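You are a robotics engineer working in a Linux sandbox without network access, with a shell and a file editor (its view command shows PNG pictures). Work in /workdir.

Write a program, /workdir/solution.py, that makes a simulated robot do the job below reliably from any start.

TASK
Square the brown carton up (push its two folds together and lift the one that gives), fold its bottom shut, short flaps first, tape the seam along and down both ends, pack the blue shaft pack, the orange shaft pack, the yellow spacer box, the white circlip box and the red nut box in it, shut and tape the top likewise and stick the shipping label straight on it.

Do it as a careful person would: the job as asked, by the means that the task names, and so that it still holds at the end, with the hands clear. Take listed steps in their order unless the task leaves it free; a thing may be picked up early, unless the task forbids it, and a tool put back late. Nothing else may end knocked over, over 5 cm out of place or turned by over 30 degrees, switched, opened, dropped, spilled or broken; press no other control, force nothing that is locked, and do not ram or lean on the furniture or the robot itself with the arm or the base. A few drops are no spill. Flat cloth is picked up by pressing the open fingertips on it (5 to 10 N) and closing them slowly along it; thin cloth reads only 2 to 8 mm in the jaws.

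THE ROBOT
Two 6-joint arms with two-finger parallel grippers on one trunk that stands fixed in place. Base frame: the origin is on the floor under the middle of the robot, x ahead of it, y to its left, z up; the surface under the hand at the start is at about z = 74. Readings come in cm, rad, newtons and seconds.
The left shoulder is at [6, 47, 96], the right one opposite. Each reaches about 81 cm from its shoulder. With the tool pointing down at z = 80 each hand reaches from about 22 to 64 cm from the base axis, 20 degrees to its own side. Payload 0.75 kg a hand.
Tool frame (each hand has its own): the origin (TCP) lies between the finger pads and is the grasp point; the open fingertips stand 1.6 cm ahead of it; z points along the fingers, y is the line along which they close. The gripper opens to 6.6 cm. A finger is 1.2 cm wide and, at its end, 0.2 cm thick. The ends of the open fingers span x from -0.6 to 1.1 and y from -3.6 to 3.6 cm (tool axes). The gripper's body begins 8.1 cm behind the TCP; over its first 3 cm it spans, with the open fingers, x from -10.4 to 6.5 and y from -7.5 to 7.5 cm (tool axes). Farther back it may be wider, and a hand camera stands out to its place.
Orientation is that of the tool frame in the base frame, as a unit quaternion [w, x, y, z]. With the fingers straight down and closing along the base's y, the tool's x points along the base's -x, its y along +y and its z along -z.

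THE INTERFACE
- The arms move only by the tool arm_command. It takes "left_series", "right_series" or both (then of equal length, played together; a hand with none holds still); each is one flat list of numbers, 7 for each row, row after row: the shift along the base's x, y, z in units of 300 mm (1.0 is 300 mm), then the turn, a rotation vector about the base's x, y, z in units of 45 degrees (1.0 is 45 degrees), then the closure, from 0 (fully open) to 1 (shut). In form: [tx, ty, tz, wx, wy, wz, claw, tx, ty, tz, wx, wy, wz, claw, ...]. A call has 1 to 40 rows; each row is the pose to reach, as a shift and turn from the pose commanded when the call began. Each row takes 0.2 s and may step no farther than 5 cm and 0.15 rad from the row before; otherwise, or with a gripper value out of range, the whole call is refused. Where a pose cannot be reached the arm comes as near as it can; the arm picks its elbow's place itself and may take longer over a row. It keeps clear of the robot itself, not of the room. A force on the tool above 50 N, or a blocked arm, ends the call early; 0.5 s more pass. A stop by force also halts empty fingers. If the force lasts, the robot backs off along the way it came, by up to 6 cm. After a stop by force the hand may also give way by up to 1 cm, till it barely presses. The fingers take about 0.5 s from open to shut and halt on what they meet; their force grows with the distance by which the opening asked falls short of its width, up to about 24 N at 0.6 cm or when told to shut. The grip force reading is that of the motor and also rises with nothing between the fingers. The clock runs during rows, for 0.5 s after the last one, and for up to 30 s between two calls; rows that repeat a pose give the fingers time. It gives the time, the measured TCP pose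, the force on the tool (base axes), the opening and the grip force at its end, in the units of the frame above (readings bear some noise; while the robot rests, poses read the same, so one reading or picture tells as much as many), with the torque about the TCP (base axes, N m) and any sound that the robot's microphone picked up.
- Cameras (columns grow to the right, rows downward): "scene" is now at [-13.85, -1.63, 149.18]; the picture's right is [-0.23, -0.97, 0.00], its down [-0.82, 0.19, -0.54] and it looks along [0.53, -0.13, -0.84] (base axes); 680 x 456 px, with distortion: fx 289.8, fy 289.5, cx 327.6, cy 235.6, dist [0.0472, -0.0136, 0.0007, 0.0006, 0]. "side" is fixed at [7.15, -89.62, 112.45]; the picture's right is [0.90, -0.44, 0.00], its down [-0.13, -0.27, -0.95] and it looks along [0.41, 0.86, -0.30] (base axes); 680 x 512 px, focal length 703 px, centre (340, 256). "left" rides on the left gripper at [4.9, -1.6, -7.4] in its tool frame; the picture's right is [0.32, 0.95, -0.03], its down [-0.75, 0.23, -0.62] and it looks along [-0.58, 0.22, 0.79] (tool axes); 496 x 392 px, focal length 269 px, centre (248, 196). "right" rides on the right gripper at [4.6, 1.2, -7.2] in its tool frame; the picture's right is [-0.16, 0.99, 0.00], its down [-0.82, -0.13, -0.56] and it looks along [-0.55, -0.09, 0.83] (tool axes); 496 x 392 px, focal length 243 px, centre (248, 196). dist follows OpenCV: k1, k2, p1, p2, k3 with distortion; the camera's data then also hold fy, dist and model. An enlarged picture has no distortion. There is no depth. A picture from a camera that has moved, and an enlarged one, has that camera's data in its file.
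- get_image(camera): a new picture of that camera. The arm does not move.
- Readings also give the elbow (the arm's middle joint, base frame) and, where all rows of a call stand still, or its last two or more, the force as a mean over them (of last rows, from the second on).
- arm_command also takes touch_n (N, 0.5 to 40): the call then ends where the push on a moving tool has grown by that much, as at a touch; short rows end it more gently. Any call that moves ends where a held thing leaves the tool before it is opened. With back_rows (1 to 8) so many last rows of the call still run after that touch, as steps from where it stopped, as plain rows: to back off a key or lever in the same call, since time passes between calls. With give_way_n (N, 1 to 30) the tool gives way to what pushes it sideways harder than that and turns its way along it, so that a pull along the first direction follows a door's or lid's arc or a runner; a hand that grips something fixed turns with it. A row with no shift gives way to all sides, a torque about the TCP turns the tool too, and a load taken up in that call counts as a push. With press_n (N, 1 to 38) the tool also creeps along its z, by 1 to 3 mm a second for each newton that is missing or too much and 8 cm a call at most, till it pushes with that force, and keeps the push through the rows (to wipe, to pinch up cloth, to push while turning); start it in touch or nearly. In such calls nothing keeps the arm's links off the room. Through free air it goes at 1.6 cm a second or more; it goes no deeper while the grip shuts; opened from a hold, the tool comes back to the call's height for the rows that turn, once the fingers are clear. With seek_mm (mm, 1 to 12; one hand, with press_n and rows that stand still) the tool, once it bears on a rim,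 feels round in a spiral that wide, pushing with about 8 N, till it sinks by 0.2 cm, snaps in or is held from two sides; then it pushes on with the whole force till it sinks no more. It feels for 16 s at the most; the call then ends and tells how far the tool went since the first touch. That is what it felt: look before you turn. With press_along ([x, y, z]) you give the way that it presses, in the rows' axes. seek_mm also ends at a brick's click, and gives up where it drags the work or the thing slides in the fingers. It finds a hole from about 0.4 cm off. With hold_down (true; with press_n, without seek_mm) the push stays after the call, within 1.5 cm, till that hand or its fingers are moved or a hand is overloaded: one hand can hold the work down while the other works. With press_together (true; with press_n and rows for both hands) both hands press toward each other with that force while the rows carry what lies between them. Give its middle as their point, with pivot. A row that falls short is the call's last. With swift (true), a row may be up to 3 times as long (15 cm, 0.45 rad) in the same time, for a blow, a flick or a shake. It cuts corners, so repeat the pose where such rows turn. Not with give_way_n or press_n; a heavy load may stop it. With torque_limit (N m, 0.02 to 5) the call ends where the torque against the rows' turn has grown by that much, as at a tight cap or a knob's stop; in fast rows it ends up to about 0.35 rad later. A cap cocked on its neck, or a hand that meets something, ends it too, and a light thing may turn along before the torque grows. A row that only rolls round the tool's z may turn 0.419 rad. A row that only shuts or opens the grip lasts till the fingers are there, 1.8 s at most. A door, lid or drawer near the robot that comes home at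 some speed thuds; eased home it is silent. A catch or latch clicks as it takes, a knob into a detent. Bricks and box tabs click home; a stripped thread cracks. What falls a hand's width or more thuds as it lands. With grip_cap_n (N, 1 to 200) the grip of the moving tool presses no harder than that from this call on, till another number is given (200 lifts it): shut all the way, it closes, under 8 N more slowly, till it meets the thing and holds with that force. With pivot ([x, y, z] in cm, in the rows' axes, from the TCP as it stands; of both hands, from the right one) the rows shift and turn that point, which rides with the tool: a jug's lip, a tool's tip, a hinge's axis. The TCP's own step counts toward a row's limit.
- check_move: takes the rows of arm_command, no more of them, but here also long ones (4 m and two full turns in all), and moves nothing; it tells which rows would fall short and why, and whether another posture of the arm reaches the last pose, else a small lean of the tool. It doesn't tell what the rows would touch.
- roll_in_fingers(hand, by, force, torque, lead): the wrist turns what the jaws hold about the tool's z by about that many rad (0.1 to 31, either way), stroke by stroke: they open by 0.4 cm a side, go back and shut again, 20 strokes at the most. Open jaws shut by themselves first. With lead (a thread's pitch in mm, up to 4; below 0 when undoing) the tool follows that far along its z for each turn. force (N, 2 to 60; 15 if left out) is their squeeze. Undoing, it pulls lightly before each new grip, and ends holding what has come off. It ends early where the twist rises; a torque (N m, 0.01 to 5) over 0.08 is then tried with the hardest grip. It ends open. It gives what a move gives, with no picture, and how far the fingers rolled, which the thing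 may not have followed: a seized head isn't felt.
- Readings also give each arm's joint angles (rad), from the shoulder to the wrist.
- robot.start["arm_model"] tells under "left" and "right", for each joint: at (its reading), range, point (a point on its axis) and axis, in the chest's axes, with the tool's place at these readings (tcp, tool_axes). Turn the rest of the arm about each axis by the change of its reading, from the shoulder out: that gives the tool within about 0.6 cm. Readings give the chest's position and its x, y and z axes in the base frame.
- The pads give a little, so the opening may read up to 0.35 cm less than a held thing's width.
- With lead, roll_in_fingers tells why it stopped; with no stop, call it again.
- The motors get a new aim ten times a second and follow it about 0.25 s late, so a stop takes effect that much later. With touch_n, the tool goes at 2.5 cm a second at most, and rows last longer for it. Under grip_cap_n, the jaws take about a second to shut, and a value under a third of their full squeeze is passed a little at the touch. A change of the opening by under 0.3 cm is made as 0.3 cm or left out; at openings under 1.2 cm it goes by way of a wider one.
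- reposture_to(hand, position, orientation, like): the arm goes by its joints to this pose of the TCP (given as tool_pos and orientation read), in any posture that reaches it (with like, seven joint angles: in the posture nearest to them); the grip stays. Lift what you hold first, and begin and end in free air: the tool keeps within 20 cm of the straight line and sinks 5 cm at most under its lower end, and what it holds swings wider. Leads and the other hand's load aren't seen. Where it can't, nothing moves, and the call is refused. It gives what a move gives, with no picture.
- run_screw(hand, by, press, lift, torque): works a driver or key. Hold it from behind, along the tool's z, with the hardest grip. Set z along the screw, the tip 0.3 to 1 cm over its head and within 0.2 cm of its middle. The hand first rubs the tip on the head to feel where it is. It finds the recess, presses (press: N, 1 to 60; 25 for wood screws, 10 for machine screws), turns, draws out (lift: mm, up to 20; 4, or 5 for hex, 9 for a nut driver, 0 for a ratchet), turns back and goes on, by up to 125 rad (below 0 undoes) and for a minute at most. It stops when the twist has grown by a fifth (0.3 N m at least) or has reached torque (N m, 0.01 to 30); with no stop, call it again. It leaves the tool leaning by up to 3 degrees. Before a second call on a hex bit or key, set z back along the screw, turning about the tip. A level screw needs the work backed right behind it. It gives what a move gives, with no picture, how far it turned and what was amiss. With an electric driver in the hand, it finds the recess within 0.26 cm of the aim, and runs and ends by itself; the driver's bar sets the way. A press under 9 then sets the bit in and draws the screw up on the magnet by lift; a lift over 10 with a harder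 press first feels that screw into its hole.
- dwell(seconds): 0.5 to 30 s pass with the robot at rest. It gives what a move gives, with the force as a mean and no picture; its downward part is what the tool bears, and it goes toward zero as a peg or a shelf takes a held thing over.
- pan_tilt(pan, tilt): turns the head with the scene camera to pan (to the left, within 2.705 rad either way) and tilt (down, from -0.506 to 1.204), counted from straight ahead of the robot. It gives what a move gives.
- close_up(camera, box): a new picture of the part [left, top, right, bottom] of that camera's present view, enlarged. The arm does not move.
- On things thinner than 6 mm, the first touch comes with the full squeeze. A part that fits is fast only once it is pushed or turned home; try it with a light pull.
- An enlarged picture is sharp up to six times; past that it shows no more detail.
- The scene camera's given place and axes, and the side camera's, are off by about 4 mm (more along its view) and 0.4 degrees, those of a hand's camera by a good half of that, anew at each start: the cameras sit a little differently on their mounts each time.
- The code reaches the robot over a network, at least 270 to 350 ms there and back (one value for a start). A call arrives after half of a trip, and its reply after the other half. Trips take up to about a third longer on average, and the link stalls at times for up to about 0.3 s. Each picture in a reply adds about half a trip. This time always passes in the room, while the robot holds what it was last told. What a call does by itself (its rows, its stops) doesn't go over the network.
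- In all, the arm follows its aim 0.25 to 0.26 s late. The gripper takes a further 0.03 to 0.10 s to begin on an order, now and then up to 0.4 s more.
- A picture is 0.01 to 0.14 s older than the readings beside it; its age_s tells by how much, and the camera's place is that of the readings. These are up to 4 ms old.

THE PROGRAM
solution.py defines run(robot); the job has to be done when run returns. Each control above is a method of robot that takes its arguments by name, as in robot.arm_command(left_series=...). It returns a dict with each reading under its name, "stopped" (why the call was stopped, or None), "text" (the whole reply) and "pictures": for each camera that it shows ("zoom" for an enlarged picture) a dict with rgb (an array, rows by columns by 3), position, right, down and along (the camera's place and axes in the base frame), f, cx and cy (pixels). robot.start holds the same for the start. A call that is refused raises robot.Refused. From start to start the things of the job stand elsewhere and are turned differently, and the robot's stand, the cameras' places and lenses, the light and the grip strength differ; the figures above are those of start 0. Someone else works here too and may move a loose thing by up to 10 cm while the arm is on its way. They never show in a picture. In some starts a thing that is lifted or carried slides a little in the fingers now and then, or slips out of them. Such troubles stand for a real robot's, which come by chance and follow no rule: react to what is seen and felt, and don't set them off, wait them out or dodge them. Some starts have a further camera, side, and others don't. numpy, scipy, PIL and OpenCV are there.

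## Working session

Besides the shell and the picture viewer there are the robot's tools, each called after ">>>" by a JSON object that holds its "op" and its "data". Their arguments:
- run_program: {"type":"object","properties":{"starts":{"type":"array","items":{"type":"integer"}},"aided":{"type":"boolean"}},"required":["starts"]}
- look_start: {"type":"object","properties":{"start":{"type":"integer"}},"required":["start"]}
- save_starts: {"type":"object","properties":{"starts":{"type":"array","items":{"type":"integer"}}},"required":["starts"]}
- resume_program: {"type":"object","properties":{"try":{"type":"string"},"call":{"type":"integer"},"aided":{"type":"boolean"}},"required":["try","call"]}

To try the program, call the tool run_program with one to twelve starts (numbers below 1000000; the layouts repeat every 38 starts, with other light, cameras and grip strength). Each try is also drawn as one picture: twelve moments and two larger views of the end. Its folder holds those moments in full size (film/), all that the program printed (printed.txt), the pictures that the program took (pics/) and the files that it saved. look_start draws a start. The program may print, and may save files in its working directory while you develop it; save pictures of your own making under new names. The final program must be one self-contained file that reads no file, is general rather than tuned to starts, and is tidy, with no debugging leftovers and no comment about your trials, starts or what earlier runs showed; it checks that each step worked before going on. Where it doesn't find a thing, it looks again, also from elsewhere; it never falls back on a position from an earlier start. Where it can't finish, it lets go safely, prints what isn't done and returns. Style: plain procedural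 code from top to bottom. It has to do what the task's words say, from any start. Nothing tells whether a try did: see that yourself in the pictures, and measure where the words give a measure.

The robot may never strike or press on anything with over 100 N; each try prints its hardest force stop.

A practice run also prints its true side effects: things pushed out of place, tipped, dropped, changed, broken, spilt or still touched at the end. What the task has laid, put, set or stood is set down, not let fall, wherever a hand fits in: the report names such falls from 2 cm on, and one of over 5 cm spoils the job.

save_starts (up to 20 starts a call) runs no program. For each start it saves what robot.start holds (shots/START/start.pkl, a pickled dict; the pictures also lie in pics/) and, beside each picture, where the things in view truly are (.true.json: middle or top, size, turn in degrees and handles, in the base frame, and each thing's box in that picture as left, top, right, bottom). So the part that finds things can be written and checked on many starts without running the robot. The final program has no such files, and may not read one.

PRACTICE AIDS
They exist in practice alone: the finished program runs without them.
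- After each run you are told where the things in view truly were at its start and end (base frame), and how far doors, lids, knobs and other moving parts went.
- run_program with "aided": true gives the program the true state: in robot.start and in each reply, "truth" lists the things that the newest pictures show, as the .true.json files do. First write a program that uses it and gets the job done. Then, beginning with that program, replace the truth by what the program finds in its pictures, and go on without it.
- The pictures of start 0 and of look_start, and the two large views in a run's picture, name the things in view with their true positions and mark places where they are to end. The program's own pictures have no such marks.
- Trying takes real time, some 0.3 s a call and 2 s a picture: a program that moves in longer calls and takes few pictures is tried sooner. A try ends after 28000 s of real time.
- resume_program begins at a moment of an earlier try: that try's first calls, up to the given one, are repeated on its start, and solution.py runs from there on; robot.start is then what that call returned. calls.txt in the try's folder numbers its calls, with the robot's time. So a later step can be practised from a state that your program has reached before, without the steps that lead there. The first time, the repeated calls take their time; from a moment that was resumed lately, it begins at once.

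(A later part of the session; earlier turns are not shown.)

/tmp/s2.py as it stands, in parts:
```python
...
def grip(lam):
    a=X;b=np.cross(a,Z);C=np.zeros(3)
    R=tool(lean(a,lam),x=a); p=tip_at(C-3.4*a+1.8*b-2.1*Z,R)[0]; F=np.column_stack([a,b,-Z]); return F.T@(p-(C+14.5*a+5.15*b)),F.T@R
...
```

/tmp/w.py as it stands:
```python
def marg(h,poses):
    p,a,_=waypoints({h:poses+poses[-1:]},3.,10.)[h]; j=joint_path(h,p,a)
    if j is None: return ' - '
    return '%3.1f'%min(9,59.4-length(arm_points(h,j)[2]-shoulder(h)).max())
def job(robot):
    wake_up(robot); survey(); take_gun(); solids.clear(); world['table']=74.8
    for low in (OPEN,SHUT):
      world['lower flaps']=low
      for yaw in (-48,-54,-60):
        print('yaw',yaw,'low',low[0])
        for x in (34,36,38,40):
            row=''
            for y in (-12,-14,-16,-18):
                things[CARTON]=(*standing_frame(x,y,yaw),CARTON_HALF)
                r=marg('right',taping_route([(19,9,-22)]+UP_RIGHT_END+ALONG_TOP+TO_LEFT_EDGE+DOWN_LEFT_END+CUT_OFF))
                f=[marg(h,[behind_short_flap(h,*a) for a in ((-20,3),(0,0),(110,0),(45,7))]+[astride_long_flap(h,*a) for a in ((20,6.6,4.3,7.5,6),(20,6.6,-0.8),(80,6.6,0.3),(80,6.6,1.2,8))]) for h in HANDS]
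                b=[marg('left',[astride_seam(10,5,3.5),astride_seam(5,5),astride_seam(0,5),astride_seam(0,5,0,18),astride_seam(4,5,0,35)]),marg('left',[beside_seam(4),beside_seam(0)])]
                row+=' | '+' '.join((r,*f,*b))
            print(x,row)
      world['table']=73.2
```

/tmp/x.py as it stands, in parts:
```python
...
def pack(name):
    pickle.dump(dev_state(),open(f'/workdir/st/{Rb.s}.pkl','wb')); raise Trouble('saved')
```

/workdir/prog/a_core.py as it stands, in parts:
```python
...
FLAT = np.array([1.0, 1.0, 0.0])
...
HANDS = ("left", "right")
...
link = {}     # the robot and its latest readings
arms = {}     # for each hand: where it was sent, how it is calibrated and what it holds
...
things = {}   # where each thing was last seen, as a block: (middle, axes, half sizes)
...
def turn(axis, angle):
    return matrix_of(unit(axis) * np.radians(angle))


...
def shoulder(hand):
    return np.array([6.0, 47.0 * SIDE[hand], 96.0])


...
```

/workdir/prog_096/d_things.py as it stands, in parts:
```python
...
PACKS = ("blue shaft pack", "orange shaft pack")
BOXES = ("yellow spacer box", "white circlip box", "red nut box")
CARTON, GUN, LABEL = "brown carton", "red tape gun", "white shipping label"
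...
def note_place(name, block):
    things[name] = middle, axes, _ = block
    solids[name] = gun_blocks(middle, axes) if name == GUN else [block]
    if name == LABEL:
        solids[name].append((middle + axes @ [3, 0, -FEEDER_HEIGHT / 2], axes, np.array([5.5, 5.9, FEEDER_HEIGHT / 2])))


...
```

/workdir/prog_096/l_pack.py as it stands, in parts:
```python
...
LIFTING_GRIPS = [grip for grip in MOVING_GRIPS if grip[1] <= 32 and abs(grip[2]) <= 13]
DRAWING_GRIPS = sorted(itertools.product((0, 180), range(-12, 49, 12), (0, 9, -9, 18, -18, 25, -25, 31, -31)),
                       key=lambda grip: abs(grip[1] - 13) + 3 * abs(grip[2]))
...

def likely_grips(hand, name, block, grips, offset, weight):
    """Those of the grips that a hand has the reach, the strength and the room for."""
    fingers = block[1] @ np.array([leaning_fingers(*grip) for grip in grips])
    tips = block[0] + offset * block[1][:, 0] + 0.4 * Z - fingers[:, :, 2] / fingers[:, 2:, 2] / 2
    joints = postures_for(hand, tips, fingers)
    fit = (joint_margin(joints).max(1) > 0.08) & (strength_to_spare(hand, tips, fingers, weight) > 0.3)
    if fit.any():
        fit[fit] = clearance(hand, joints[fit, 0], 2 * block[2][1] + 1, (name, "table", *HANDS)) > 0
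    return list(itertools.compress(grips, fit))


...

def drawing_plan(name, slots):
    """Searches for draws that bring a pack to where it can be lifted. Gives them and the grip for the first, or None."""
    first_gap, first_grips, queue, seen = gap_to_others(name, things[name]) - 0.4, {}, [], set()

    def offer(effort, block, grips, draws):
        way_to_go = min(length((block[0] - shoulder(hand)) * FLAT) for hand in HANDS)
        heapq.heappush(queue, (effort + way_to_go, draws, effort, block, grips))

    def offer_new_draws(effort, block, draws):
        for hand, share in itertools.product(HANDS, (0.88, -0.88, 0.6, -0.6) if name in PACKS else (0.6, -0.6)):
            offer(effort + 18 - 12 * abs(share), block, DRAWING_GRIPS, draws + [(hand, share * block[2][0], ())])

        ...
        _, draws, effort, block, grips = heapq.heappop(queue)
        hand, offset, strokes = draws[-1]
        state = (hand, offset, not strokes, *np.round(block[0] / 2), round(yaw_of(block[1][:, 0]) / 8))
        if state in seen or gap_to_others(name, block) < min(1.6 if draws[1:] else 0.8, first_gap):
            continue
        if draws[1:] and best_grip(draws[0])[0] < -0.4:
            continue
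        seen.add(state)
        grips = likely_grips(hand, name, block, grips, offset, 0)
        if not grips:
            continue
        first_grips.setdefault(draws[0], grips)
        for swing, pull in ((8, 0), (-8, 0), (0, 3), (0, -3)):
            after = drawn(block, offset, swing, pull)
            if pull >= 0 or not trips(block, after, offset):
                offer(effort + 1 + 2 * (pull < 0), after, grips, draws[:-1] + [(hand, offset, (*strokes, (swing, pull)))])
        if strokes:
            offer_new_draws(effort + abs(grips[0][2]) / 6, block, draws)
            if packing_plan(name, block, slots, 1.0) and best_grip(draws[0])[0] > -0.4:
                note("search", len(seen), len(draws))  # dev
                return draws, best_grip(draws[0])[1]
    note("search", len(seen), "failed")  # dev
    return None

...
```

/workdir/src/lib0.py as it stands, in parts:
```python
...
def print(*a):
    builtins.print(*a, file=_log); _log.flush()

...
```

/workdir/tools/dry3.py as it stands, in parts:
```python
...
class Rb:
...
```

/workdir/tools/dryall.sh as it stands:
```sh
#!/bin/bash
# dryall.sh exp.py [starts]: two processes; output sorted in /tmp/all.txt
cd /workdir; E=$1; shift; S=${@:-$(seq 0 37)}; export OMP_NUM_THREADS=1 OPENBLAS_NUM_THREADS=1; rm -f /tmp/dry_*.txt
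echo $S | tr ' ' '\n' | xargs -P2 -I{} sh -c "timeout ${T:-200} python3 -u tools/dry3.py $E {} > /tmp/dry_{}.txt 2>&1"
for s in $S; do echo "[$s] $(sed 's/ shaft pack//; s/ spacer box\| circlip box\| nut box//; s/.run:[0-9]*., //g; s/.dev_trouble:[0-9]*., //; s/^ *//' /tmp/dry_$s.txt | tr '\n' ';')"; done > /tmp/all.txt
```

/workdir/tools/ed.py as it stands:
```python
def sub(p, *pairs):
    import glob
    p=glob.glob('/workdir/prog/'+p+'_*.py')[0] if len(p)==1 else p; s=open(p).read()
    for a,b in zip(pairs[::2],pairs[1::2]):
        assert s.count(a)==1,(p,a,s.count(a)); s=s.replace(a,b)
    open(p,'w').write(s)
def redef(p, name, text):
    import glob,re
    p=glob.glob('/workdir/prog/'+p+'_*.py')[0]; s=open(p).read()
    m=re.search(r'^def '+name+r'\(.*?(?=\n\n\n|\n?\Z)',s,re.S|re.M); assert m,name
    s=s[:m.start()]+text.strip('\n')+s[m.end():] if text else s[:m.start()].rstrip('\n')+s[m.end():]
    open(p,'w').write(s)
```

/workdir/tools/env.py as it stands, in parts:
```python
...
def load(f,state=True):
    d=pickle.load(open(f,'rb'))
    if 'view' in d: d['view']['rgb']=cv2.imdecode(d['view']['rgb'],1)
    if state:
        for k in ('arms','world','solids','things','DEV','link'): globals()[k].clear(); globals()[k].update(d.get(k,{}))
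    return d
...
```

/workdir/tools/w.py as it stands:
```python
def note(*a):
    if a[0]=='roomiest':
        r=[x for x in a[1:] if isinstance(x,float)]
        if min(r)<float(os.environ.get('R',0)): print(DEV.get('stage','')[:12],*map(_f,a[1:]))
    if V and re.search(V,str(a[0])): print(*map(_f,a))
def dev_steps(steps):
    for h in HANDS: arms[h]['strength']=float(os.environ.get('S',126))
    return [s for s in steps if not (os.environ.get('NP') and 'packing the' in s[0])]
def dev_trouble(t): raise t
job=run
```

```bash
cd /workdir && cat > /tmp/e.py <<'EOF'
exec(open('/workdir/tools/ed.py').read())
sub('l','25, -25, 31, -31))','25, -25, 31, -31, 34, -34))',
'def likely_grips(hand, name, block, grips, offset, weight):','def likely_grips(hand, name, block, grips, offset, weight, margin=0.08):','.max(1) > 0.08)','.max(1) > margin)',
'''            offer(effort + 18 - 12 * abs(share), block, DRAWING_GRIPS, draws''','''            offer(effort + 18 - 12 * abs(share), block, upright(DRAWING_GRIPS, 25 if draws else 90), draws''',
'''        grips = likely_grips(hand, name, block, grips, offset, 0)
''','''        grips = likely_grips(hand, name, block, grips, offset, 0, 0.14 if draws[1:] else 0.04)
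''',
'''offer(effort + 1 + 2 * (pull < 0), after, grips, draws[:-1] + [(hand, offset, (*strokes, (swing, pull)))])''',
'''offer(effort + 1 + 2 * (pull < 0), after, upright(grips, 18 if pull < 0 else 90), draws[:-1] + [(hand, offset, (*strokes, (swing, pull)))])''',
'def drawing_plan(','''def upright(grips, most):
    """Those of the grips that lean across the thing by no more than this."""
    return [grip for grip in grips if abs(grip[2]) <= most]


def drawing_plan(''')
EOF
python3 /tmp/e.py; cat > tools/p.py <<'EOF'
# packing only, from st/N.pkl, with noise
exec(open('/workdir/tools/w.py').read())
rng=np.random.default_rng(int(os.environ.get('SEED',0))); last={}
_n=note
def note(*a):
    if a[0]=='draw': last.update(hand=a[2],grip=a[5]); print(a[1][0].upper(),a[2][0],'%+d'%a[3],a[4],*a[5][1:])
    elif a[0]=='search' and (a[1]>500 or a[2]=='failed'): print('s',*a[1:])
    elif a[0]=='aside': print('a')
    elif a[0]=='expected':
        n=last['name']; m,R,h=things[n]; away=R[:,1]*np.sign(R[:,1]@(m-shoulder(last['hand'])))
        note_place(n,(m+away*abs(last['grip'][2])**2/700+rng.normal(0,0.2,3)*FLAT,turn(Z,rng.normal(0,1))@R,h))
    elif V: _n(*a)
def job(r):
    load(f'/workdir/st/{Rb.s}.pkl'); link['robot']=r; d=rng.normal(0,0.4,3)*FLAT+0.3*X
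    if os.environ.get('SWAP'): a,b=(things[n] for n in PACKS); note_place(PACKS[0],b); note_place(PACKS[1],a)
    for h in HANDS: arms[h]['strength']=float(os.environ.get('S',126))
    for n in PACKS+(LABEL,GUN): m,R,h=things[n]; note_place(n,(m+d,R,h))
    for n in PACKS+BOXES*(not os.environ.get('NB')): last['name']=n; pack(n)
EOF
time NB=1 T=100 tools/dryall.sh tools/p.py; sed 's/ ok [0-9]* [0-9]*/ ok/' /tmp/all.txt | cut -c1-200
```

```text
[0] B r +10 pRppppppp 12 0;0 ok 1.7;
[1] B r -10 LLLLLppp 12 -31;Traceback (most recent call last):;File "/workdir/tools/dry3.py", line 45, in <module>;try: job(Rb()); print(s,'ok',round(Rb.t),DEV['n'],round(time.time()-t0,1));~~~^^^^^^;
[2] a;B l -10 LpLpLpppppppp 0 34;O r -10 LLLLL 48 -18;2 ok 1.9;
[3] B r -10 LLLLLpLp 24 -31;a;O l -10 pppppppp 12 25;3 ok 1.8;
[4] B r -10 LLLL 24 -9;O r +10 RppRppppRp 24 -18;4 ok 1.0;
[5] B r +10 RRpRpRRpp 12 -31;a;O l -10 ppLLpLLp 0 9;5 ok 2.0;
[6] B r -10 LL 24 0;a;O l -10 ppp 0 18;O l -10 pppppppppR 12 25;6 ok 3.4;
[7] a;B l -10 LLLLpLpp 0 18;O r -10 LLLLL 48 -18;7 ok 3.1;
[8] B r +10 ppppRppp 24 -18;O r -10 LLL 24 0;8 ok 1.1;
[9] a;B l -10 LpLpppppppLp 12 -31;O r +10 RpRppRR 12 25;9 ok 1.5;
[10] O r +10 ppppp 12 0;10 ok 0.9;
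[11] B r +10 ppR 12 0;O r +10 pppppp 12 0;11 ok 1.0;
[12] O r +10 ppppppp 24 0;12 ok 0.7;
[13] B l -10 pppLpLpppp 12 9;O r -10 LLLLLL 48 -25;13 ok 1.5;
[14] B l -10 pLpppp 0 -9;O r -10 LLLLLL 24 -25;14 ok 1.0;
[15] s 1607 1;a;s 661 1;B l -7 LLLppppL 12 25;O r +10 RRRpRpRpR 12 34;15 ok 23.5;
[16] O r +10 pppRpppR 36 0;16 ok 0.9;
[17] B r -10 LLLLL 24 -18;Traceback (most recent call last):;File "/workdir/tools/dry3.py", line 45, in <module>;try: job(Rb()); print(s,'ok',round(Rb.t),DEV['n'],round(time.time()-t0,1));~~~^^^^^^;Fi
[18] Traceback (most recent call last):;File "/workdir/tools/dry3.py", line 45, in <module>;try: job(Rb()); print(s,'ok',round(Rb.t),DEV['n'],round(time.time()-t0,1));~~~^^^^^^;File "<string>", line 1
[19] B r +10 RRpppp 24 0;19 ok 0.8;
[20] B r -10 LLLLL 24 -18;Traceback (most recent call last):;File "/workdir/tools/dry3.py", line 45, in <module>;try: job(Rb()); print(s,'ok',round(Rb.t),DEV['n'],round(time.time()-t0,1));~~~^^^^^^;Fi
[21] Traceback (most recent call last):;File "/workdir/tools/dry3.py", line 45, in <module>;try: job(Rb()); print(s,'ok',round(Rb.t),DEV['n'],round(time.time()-t0,1));~~~^^^^^^;File "<string>", line 1
[22] B r -10 LLLLLLL 36 -31;a;O l -10 pLppppp 12 18;22 ok 1.8;
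[23] O l -10 LppLLLLp 0 9;23 ok 0.8;
[24] B r +10 pppp 12 0;24 ok 0.8;
[25] B r +10 RRRppRpppR 12 -31;Traceback (most recent call last):;File "/workdir/tools/dry3.py", line 45, in <module>;try: job(Rb()); print(s,'ok',round(Rb.t),DEV['n'],round(time.time()-t0,1));~~~^^^^
[26] B r +10 RRRppppRp 12 25;Traceback (most recent call last):;File "/workdir/tools/dry3.py", line 45, in <module>;try: job(Rb()); print(s,'ok',round(Rb.t),DEV['n'],round(time.time()-t0,1));~~~^^^^^^
[27] Traceback (most recent call last):;File "/workdir/tools/dry3.py", line 45, in <module>;try: job(Rb()); print(s,'ok',round(Rb.t),DEV['n'],round(time.time()-t0,1));~~~^^^^^^;File "<string>", line 1
[28] a;B l -10 ppLLLp 12 -9;O r +10 ppRpRR 12 0;28 ok 1.9;
[29] O r +10 ppppppp 24 0;29 ok 0.8;
[30] B r +10 RppRpRRp 12 -18;O l -10 LLLpLppp 0 -31;30 ok 1.0;
[31] O r +10 pRppppRp 12 -9;31 ok 0.8;
[32] B r +10 ppRRppR 12 -9;O l -10 pppLLLp 0 9;32 ok 1.0;
[33] a;B l -10 ppppp 0 0;O r -10 LLLLL 48 -18;33 ok 2.0;
[34] B r -10 LLLLLL 36 -18;O l -10 pRppppppLpppLp 12 0;34 ok 1.1;
[35] B r +10 Rpppp 12 0;35 ok 0.9;
[36] B r +10 RpppppRp 12 -9;O r -10 LLL 24 0;36 ok 1.1;
[37] B r +10 pppppppRpppppppRRppRpp 12 -18;37 ok 1.1;
real	0m53.116s
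user	1m39.421s
sys	0m4.466s
```

```bash
cd /workdir && ls prog && wc -l prog/*.py && cat tools/dryall.sh && cat tools/p.py
```

```text
a_core.py
b_look.py
c_outline.py
d_things.py
dev.py
e_calibrate.py
f_square.py
g_carry.py
h_shut.py
i_take.py
j_tape.py
k_flip.py
l_pack.py
m_label.py
n_run.py
   587 prog/a_core.py
    54 prog/b_look.py
   122 prog/c_outline.py
   195 prog/d_things.py
    95 prog/dev.py
   190 prog/e_calibrate.py
   224 prog/f_square.py
   100 prog/g_carry.py
   136 prog/h_shut.py
   127 prog/i_take.py
   196 prog/j_tape.py
    48 prog/k_flip.py
   303 prog/l_pack.py
   108 prog/m_label.py
    65 prog/n_run.py
  2550 total
#!/bin/bash
# dryall.sh exp.py [starts]: two processes; output sorted in /tmp/all.txt
cd /workdir; E=$1; shift; S=${@:-$(seq 0 37)}; export OMP_NUM_THREADS=1 OPENBLAS_NUM_THREADS=1; rm -f /tmp/dry_*.txt
echo $S | tr ' ' '\n' | xargs -P2 -I{} sh -c "timeout ${T:-200} python3 -u tools/dry3.py $E {} > /tmp/dry_{}.txt 2>&1"
for s in $S; do echo "[$s] $(sed 's/ shaft pack//; s/ spacer box\| circlip box\| nut box//; s/.run:[0-9]*., //g; s/.dev_trouble:[0-9]*., //; s/^ *//' /tmp/dry_$s.txt | tr '\n' ';')"; done > /tmp/all.txt
# packing only, from st/N.pkl, with noise
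exec(open('/workdir/tools/w.py').read())
rng=np.random.default_rng(int(os.environ.get('SEED',0))); last={}
_n=note
def note(*a):
    if a[0]=='draw': last.update(hand=a[2],grip=a[5]); print(a[1][0].upper(),a[2][0],'%+d'%a[3],a[4],*a[5][1:])
    elif a[0]=='search' and (a[1]>500 or a[2]=='failed'): print('s',*a[1:])
    elif a[0]=='aside': print('a')
    elif a[0]=='expected':
        n=last['name']; m,R,h=things[n]; away=R[:,1]*np.sign(R[:,1]@(m-shoulder(last['hand'])))
        note_place(n,(m+away*abs(last['grip'][2])**2/700+rng.normal(0,0.2,3)*FLAT,turn(Z,rng.normal(0,1))@R,h))
    elif V: _n(*a)
def job(r):
    load(f'/workdir/st/{Rb.s}.pkl'); link['robot']=r; d=rng.normal(0,0.4,3)*FLAT+0.3*X
    if os.environ.get('SWAP'): a,b=(things[n] for n in PACKS); note_place(PACKS[0],b); note_place(PACKS[1],a)
    for h in HANDS: arms[h]['strength']=float(os.environ.get('S',126))
    for n in PACKS+(LABEL,GUN): m,R,h=things[n]; note_place(n,(m+d,R,h))
    for n in PACKS+BOXES*(not os.environ.get('NB')): last['name']=n; pack(n)
```

```bash
cd /workdir && cat prog/l_pack.py
```

```text
# ------------------------------------------------------------------ packing

FLOOR = BOARD / 2 - HINGE_HEIGHTS[1]
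# Where things go in the carton, as u, w and the height that they rest on: the packs side by side, the boxes in a row on them.
PACK_SLOTS = [(0, across, FLOOR) for across in (2.5, -2.5)]
BOX_SLOTS = [(way, 0, FLOOR + 2.8) for way in (8.8, -8.2, 0.3)]
BOX_CORNER = np.array([28.0, 32.0])   # boxes that are in the way go as near to here as they can
# Ways to take a pack or box, the easiest first: from which end, and how far the hand leans along it and across it.
MOVING_GRIPS = sorted(itertools.product((0, 180), range(-32, 57, 8), (0, 7, -7, 13, -13, 20, -20, 26, -26)),
                      key=lambda grip: abs(grip[1]) + 3 * abs(grip[2]))
LIFTING_GRIPS = [grip for grip in MOVING_GRIPS if grip[1] <= 32 and abs(grip[2]) <= 13]
DRAWING_GRIPS = sorted(itertools.product((0, 180), range(-12, 49, 12), (0, 9, -9, 18, -18, 25, -25, 31, -31, 34, -34)),
                       key=lambda grip: abs(grip[1] - 13) + 3 * abs(grip[2]))


def splay_flaps():
    """Bends the upper flaps outward to give a hand room between them."""
    see_standing()
    bend_flaps_outward(X, -Y)
    for hand in HANDS:
        park(hand)
    see_standing(SPREAD, OPEN)
    if max(world["upper flaps"][::2]) > -4:
        raise Trouble("the flaps do not stay apart")


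@functools.cache
def leaning_fingers(end, slant, sideways):
    return turn(Z, end) @ turn(X, sideways) @ tool(lean(X, slant), x=-X)


def around(block, end, slant, sideways, back=0.0, offset=0.0, play=1.8):
    """A pose with a finger on each side of a pack or box. The hand leans by slant along it and by sideways across it."""
    half = block[2]
    opening = min(2 * half[1] + play, FULL_OPENING)
    fingers = leaning_fingers(end, slant, sideways)
    lowest = 0.55 + (opening / 2 - 0.6) * abs(cos_sin(sideways)[1]) + 0.6 * abs(cos_sin(slant)[1])
    depth = 0.4 + min(half[2] - lowest, 0.8)
    return in_frame(block, [offset, 0, 0.4] - (depth / fingers[2, 2] + back) * fingers[:, 2], fingers, opening)


def route_around(block, grip, offset=0.0):
    return [around(block, *grip, back, offset, play) for back, play in ((10, 1.8), (3.5, 1.8), (0, 1.8), (0, 0.8))]


def likely_grips(hand, name, block, grips, offset, weight, margin=0.08):
    """Those of the grips that a hand has the reach, the strength and the room for."""
    fingers = block[1] @ np.array([leaning_fingers(*grip) for grip in grips])
    tips = block[0] + offset * block[1][:, 0] + 0.4 * Z - fingers[:, :, 2] / fingers[:, 2:, 2] / 2
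    joints = postures_for(hand, tips, fingers)
    fit = (joint_margin(joints).max(1) > margin) & (strength_to_spare(hand, tips, fingers, weight) > 0.3)
    if fit.any():
        fit[fit] = clearance(hand, joints[fit, 0], 2 * block[2][1] + 1, (name, "table", *HANDS)) > 0
    return list(itertools.compress(grips, fit))


def room_to_grip(hand, name, block, grip):
    """How much room a hand has to take a pack or box that lies like this block."""
    return room_along(hand, route_around(block, grip) + [around((block[0] + 5 * Z, *block[1:]), *grip)], (name, "table", *HANDS))


def route_into(hand, name, slot, slant, pitch, carried_at, opening):
    """Poses that lower a thing, whose middle is at carried_at in the tool's axes, into a slot. The hand leans to the carton's middle."""
    inward, half = SIDE[hand] * X, things[name][2]
    fingers = turn(X, 4.6 * slot[1]) @ tool(lean(inward, slant), x=-inward)
    return [on_carton(slot + (half[2] + 0.3 + 0.1 * abs(slot[1]) + up) * Z - fingers @ carried_at, fingers, opening)
            for up in (15 - slot[2] + half[0] * abs(cos_sin(pitch)[1]), 2, 0)]


def packing_plan(name, block, slots, reserve=0.0):
    """The best hand, grip, slot and slant in the carton for a thing that lies like this block, or None."""
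    @functools.cache
    def room_at_table(hand, grip):
        return room_to_grip(hand, name, block, grip)

    @functools.cache
    def room_in_carton(hand, slot, slant, pitch):
        return room_along(hand, route_into(hand, name, slot, slant, pitch, -0.8 * Z, 2 * block[2][1] + 1), ("table", *HANDS))

    def awkwardness(hand, grip, slot, slant):
        roll = 4.6 * slot[1] * SIDE[hand] - grip[2]
        return abs(grip[1]) + 3 * abs(grip[2]) + abs(roll) + 5 * abs(slant - grip[1]) + 40 * slots.index(slot) * (name in BOXES)

    plans = sorted(((hand, grip, slot, grip[1] + pitch) for hand in HANDS
                    for grip in likely_grips(hand, name, block, LIFTING_GRIPS, 0, WEIGHTS[name] + 0.4 * reserve)
                    for slot in slots for pitch in (0, 4, -8, 8, -16)), key=lambda plan: awkwardness(*plan))
    for least, least_inside in ((1.0, 0.3), (0.2 + 0.7 * reserve, 0.35 * reserve - 0.1), (0.2 + 0.7 * reserve, 1.45 * reserve - 1.2)):
        for hand, grip, slot, slant in plans:
            if room_at_table(hand, grip) > least and room_in_carton(hand, slot, slant, slant - grip[1]) > least_inside:
                return hand, grip, slot, slant
    return None


def drawn(block, offset, swing, pull, lift=0.0):
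    """Where a pack that is held at an offset from its middle lies, when it is swung round its other end, pulled and lifted."""
    (middle, axes, half), end = block, np.sign(offset)
    turned = axes @ turn(Z, swing) @ turn(Y, -end * np.degrees(lift / (2 * half[0])))
    return middle + end * ((half[0] + pull) * turned[:, 0] - half[0] * axes[:, 0]), turned, half


def stages_of(name, draws):
    """How a pack lies before and after each stroke (swing, pull) of the draws (hand, offset, strokes)."""
    stages = [things[name]]
    for _, offset, strokes in draws:
        for stroke in strokes:
            stages.append(drawn(stages[-1], offset, *stroke))
    return stages


def drawing_route(name, draw, grip):
    """Poses that take a pack near one end, draw it over the table and leave it."""
    offset, stages = draw[1], stages_of(name, [draw])
    return (route_around(stages[0], grip, offset) + [around(drawn(block, offset, 0, 0, 1.3), *grip, 0, offset, 0.8) for block in stages]
            + [around(stages[-1], *grip, back, offset, 0.8) for back in (0, 0.3, 6)])


def trips(before, after, offset):
    """Whether the end of a pack that lies on the table would be pushed against the mat's edge."""
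    gaps = [gap_to(middle - np.sign(offset) * half[0] * axes[:, 0], [world["mat"]]) for middle, axes, half in (before, after)]
    return gaps[0] > -2 and gaps[1] < min(gaps[0], 2)


def upright(grips, most):
    """Those of the grips that lean across the thing by no more than this."""
    return [grip for grip in grips if abs(grip[2]) <= most]


def drawing_plan(name, slots):
    """Searches for draws that bring a pack to where it can be lifted. Gives them and the grip for the first, or None."""
    first_gap, first_grips, queue, seen = gap_to_others(name, things[name]) - 0.4, {}, [], set()

    def offer(effort, block, grips, draws):
        way_to_go = min(length((block[0] - shoulder(hand)) * FLAT) for hand in HANDS)
        heapq.heappush(queue, (effort + way_to_go, draws, effort, block, grips))

    def offer_new_draws(effort, block, draws):
        for hand, share in itertools.product(HANDS, (0.88, -0.88, 0.6, -0.6) if name in PACKS else (0.6, -0.6)):
            offer(effort + 18 - 12 * abs(share), block, upright(DRAWING_GRIPS, 25 if draws else 90), draws + [(hand, share * block[2][0], ())])

    @functools.cache
    def best_grip(draw):
        return most_room(draw[0], first_grips[draw], lambda *grip: drawing_route(name, draw, grip), (name, "table", *HANDS), 0.3)

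    offer_new_draws(0, things[name], [])
    while queue and len(seen) < 6000:
        _, draws, effort, block, grips = heapq.heappop(queue)
        hand, offset, strokes = draws[-1]
        state = (hand, offset, not strokes, *np.round(block[0] / 2), round(yaw_of(block[1][:, 0]) / 8))
        if state in seen or gap_to_others(name, block) < min(1.6 if draws[1:] else 0.8, first_gap):
            continue
        if draws[1:] and best_grip(draws[0])[0] < -0.4:
            continue
        seen.add(state)
        grips = likely_grips(hand, name, block, grips, offset, 0, 0.14 if draws[1:] else 0.04)
        if not grips:
            continue
        first_grips.setdefault(draws[0], grips)
        for swing, pull in ((8, 0), (-8, 0), (0, 3), (0, -3)):
            after = drawn(block, offset, swing, pull)
            if pull >= 0 or not trips(block, after, offset):
                offer(effort + 1 + 2 * (pull < 0), after, upright(grips, 18 if pull < 0 else 90), draws[:-1] + [(hand, offset, (*strokes, (swing, pull)))])
        if strokes:
            offer_new_draws(effort + abs(grips[0][2]) / 6, block, draws)
            if packing_plan(name, block, slots, 1.0) and best_grip(draws[0])[0] > -0.4:
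                note("search", len(seen), len(draws))  # dev
                return draws, best_grip(draws[0])[1]
    note("search", len(seen), "failed")  # dev
    return None


def cleared_drawing_plan(name, slots):
    """Moves the boxes off the way that a thing is best drawn along, and gives the plan for drawing it."""
    boxes = {box: solids.pop(box) for box in BOXES if box in solids}
    plan = drawing_plan(name, slots)
    solids.update(boxes)
    for margin in (3, 9) if plan else ():
        clear_boxes([(middle, axes, half + margin) for middle, axes, half in stages_of(name, plan[0])], 1)
        if among_boxes := drawing_plan(name, slots):
            return among_boxes
    raise Trouble(f"the {name} is out of reach")


def draw_nearer(name, slots):
    """A pack is too heavy to lift at arm's length, so it is first drawn nearer by one end."""
    draws, grip = cleared_drawing_plan(name, slots)
    hand = draws[0][0]
    note("draw", name, hand, draws[0][1], "".join({8: "L", -8: "R", 3: "p", -3: "X"}[sum(s)] for s in draws[0][2]), grip)  # dev
    park(OTHER[hand])
    travel(hand, drawing_route(name, draws[0], grip))
    check_unmoved(hand, name)
    route = drawing_route(name, draws[0], grip)
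    move(step=0.9, hold=1, **{hand: route[1:4]})
    set_jaws(0, [hand], SQUEEZES[name])
    show("end grip", [hand])  # dev
    move(step=0.4, hold=1, push={hand: WEIGHTS[name] / 2 * Z}, **{hand: [(*route[4][:2], 0)]})
    move(step=0.8, swing=3, **{hand: [(*pose[:2], 0) for pose in route[5:-3]]})
    show("drawn", [hand])  # dev
    move(step=0.4, push={hand: 0 * Z}, **{hand: [(*route[-3][:2], 0)]})
    move(hold=3, **{hand: [(*route[-2][:2], 5.5)]})
    move(**{hand: [(*route[-1][:2], 5.5)]})
    note_place(name, stages_of(name, draws[:1])[-1])
    note("expected", things[name][0], yaw_of(things[name][1][:, 0]))  # dev
    if not confirmed(name, look(hand)):
        park(hand)
        find(name)


def moving_plan(name, suits):
    """The hand, grip and block with which a box gets to a free spot that suits(block), near to the left arm, or None."""
    def with_fingers(block):
        return (*block[:2], block[2] + 1.6 * Y)

    middle, _, half = things[name]
    others = [with_fingers(things[box]) for box in BOXES if box != name and box in solids]
    spots = np.array(sorted(itertools.product(range(22, 60), range(-10, 51), [middle[2]]), key=lambda spot: length(spot[:2] - BOX_CORNER)))
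    spots = spots[(gap_to(spots, [world["table top"]]) < -3.2) & (gap_to(spots, all_but(name)) > 4.5)]
    for least, hand in itertools.product((0.5, -1), HANDS):
        grips = {(*grip[:2], 0): grip for grip in MOVING_GRIPS[::-1] if room_to_grip(hand, name, things[name], grip) > least}
        for spot, yaw in itertools.product(spots if grips else (), (90, -90, 60, -120, 120, -60, 0, 180)):
            goal = (spot, turn(Z, yaw), half)
            if gap_to(outline_of(goal), others).min() > 1 and gap_to_others(name, with_fingers(goal)) > 1 and suits(goal):
                for squared in likely_grips(hand, name, goal, [grip for grip in MOVING_GRIPS if grip in grips], 0, 0):
                    if room_to_grip(hand, name, goal, squared) > 0.7:
                        return hand, grips[squared], goal
    return None


def move_aside(name, hand, grip, goal):
    note("aside", name, hand, grip, things[name][0], goal[0], yaw_of(goal[1][:, 0]))  # dev
    take(hand, name, lambda: route_around(things[name], grip))
    put_down(hand, goal)
    park(hand)


def well_placed(name, zones, margin, block):
    """Whether a box would be out of the zones, and could be taken while the carton stands open at the packing place."""
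    if gap_to(outline_of(block), zones).min() < margin:
        return False
    x, y, yaw = world["packing place"]
    with carton_imagined(carton_blocks([x, y, world["table"] + CARTON_HALF[2]], turn(Z, yaw), SPREAD, SHUT)):
        return any(room_to_grip("left", name, block, grip) > 0.8 for grip in likely_grips("left", name, block, MOVING_GRIPS, 0, 0))


def clear_boxes(zones, rounds):
    """Moves the boxes out of the zones. From the second round on, all are moved closer together to make room."""
    boxes = sorted((name for name in BOXES if name in solids), key=lambda name: length(things[name][0][:2] - BOX_CORNER))
    for k, name in enumerate(boxes * rounds):
        misplaced = [box for box in boxes if not well_placed(box, zones, 0, things[box])]
        if name in misplaced or (misplaced and k >= len(boxes)):
            plan = moving_plan(name, functools.partial(well_placed, name, zones, 0.7))
            if plan and (name in misplaced or length(plan[2][0] - things[name][0]) > 1.2):
                move_aside(name, *plan)


def make_room():
    """Moves the boxes away from where the carton is going to be handled."""
    for name in BOXES:
        find(name)
    middle, axes, half = find(CARTON)
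    needed = [(middle - 24 * axes[:, 0], axes, np.array([4.0, 3.0, 9.0])), (middle - 22 * axes[:, 0], axes, np.array([3.5, 13.5, 9.0])),
              (*standing_frame(*world["packing place"]), CARTON_HALF + [2, 2, 20])]
    clear_boxes(needed, 3)
    if any(gap_to(outline_of(things[name]), needed).min() < -1 for name in BOXES):
        raise Trouble("a box is in the carton's way")


def pack(name):
    """Puts a pack or box into one of the free slots."""
    slots = [slot for slot in (PACK_SLOTS if name in PACKS else BOX_SLOTS) if slot not in world["packed"].values()]
    see_standing()
    find(name)
    for _ in range(7):
        plan = packing_plan(name, things[name], slots)
        if plan:
            break
        if name in BOXES and (detour := moving_plan(name, lambda block: packing_plan(name, block, slots))):
            move_aside(name, *detour)
        else:
            draw_nearer(name, slots)
    if not plan:
        raise Trouble(f"no hand can bring the {name} to the carton")
    hand, grip, slot, slant = plan
    note("plan", name, plan)  # dev
    park(OTHER[hand])
    take(hand, name, lambda: route_around(things[name], grip))

    def route():
        return route_into(hand, name, slot, slant, slant - grip[1], arms[hand]["weight point"], 0)

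    travel(hand, route())
    see_in_hand(hand)
    see_standing()
    above, nearly, down = route()
    move(step=1, hold=1, **{hand: [above, nearly]})
    move(step=0.4, hold=1, **{hand: [down]})
    show("down", [hand]); dev_inside(hand)  # dev
    if pose_now(hand)[0][2] > down[0][2] + 1.4 or not gripped(hand, name):
        raise Trouble(f"the {name} does not get down into the carton")
    release(hand, min(2 * things[name][2][1] + 1.2, FULL_OPENING))
    world["packed"][name] = slot
    move(step=1.2, **{hand: [shifted(hand, above[0] - down[0])]})
    dev_inside(hand)  # dev
    park(hand)
```

```bash
cd /workdir && NB=1 timeout 100 python3 -u tools/dry3.py tools/p.py 17 2>&1 | tail -12
```

```text
    ~~~~~~~~~~~^^^^^^^^^^^^^
  File "/workdir/prog/l_pack.py", line 185, in draw_nearer
    draws, grip = cleared_drawing_plan(name, slots)
                  ~~~~~~~~~~~~~~~~~~~~^^^^^^^^^^^^^
  File "/workdir/prog/l_pack.py", line 174, in cleared_drawing_plan
    plan = drawing_plan(name, slots)
  File "/workdir/prog/l_pack.py", line 154, in drawing_plan
    grips = likely_grips(hand, name, block, grips, offset, 0, 0.14 if draws[1:] else 0.04)
  File "/workdir/prog/l_pack.py", line 48, in likely_grips
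    fingers = block[1] @ np.array([leaning_fingers(*grip) for grip in grips])
              ~~~~~~~~~^~~~~~~~~~~~~~~~~~~~~~~~~~~~~~~~~~~~~~~~~~~~~~~~~~~~~~
ValueError: matmul: Input operand 1 has a mismatch in its core dimension 0, with gufunc signature (n?,k),(k,m?)->(n?,m?) (size 0 is different from 3)
```

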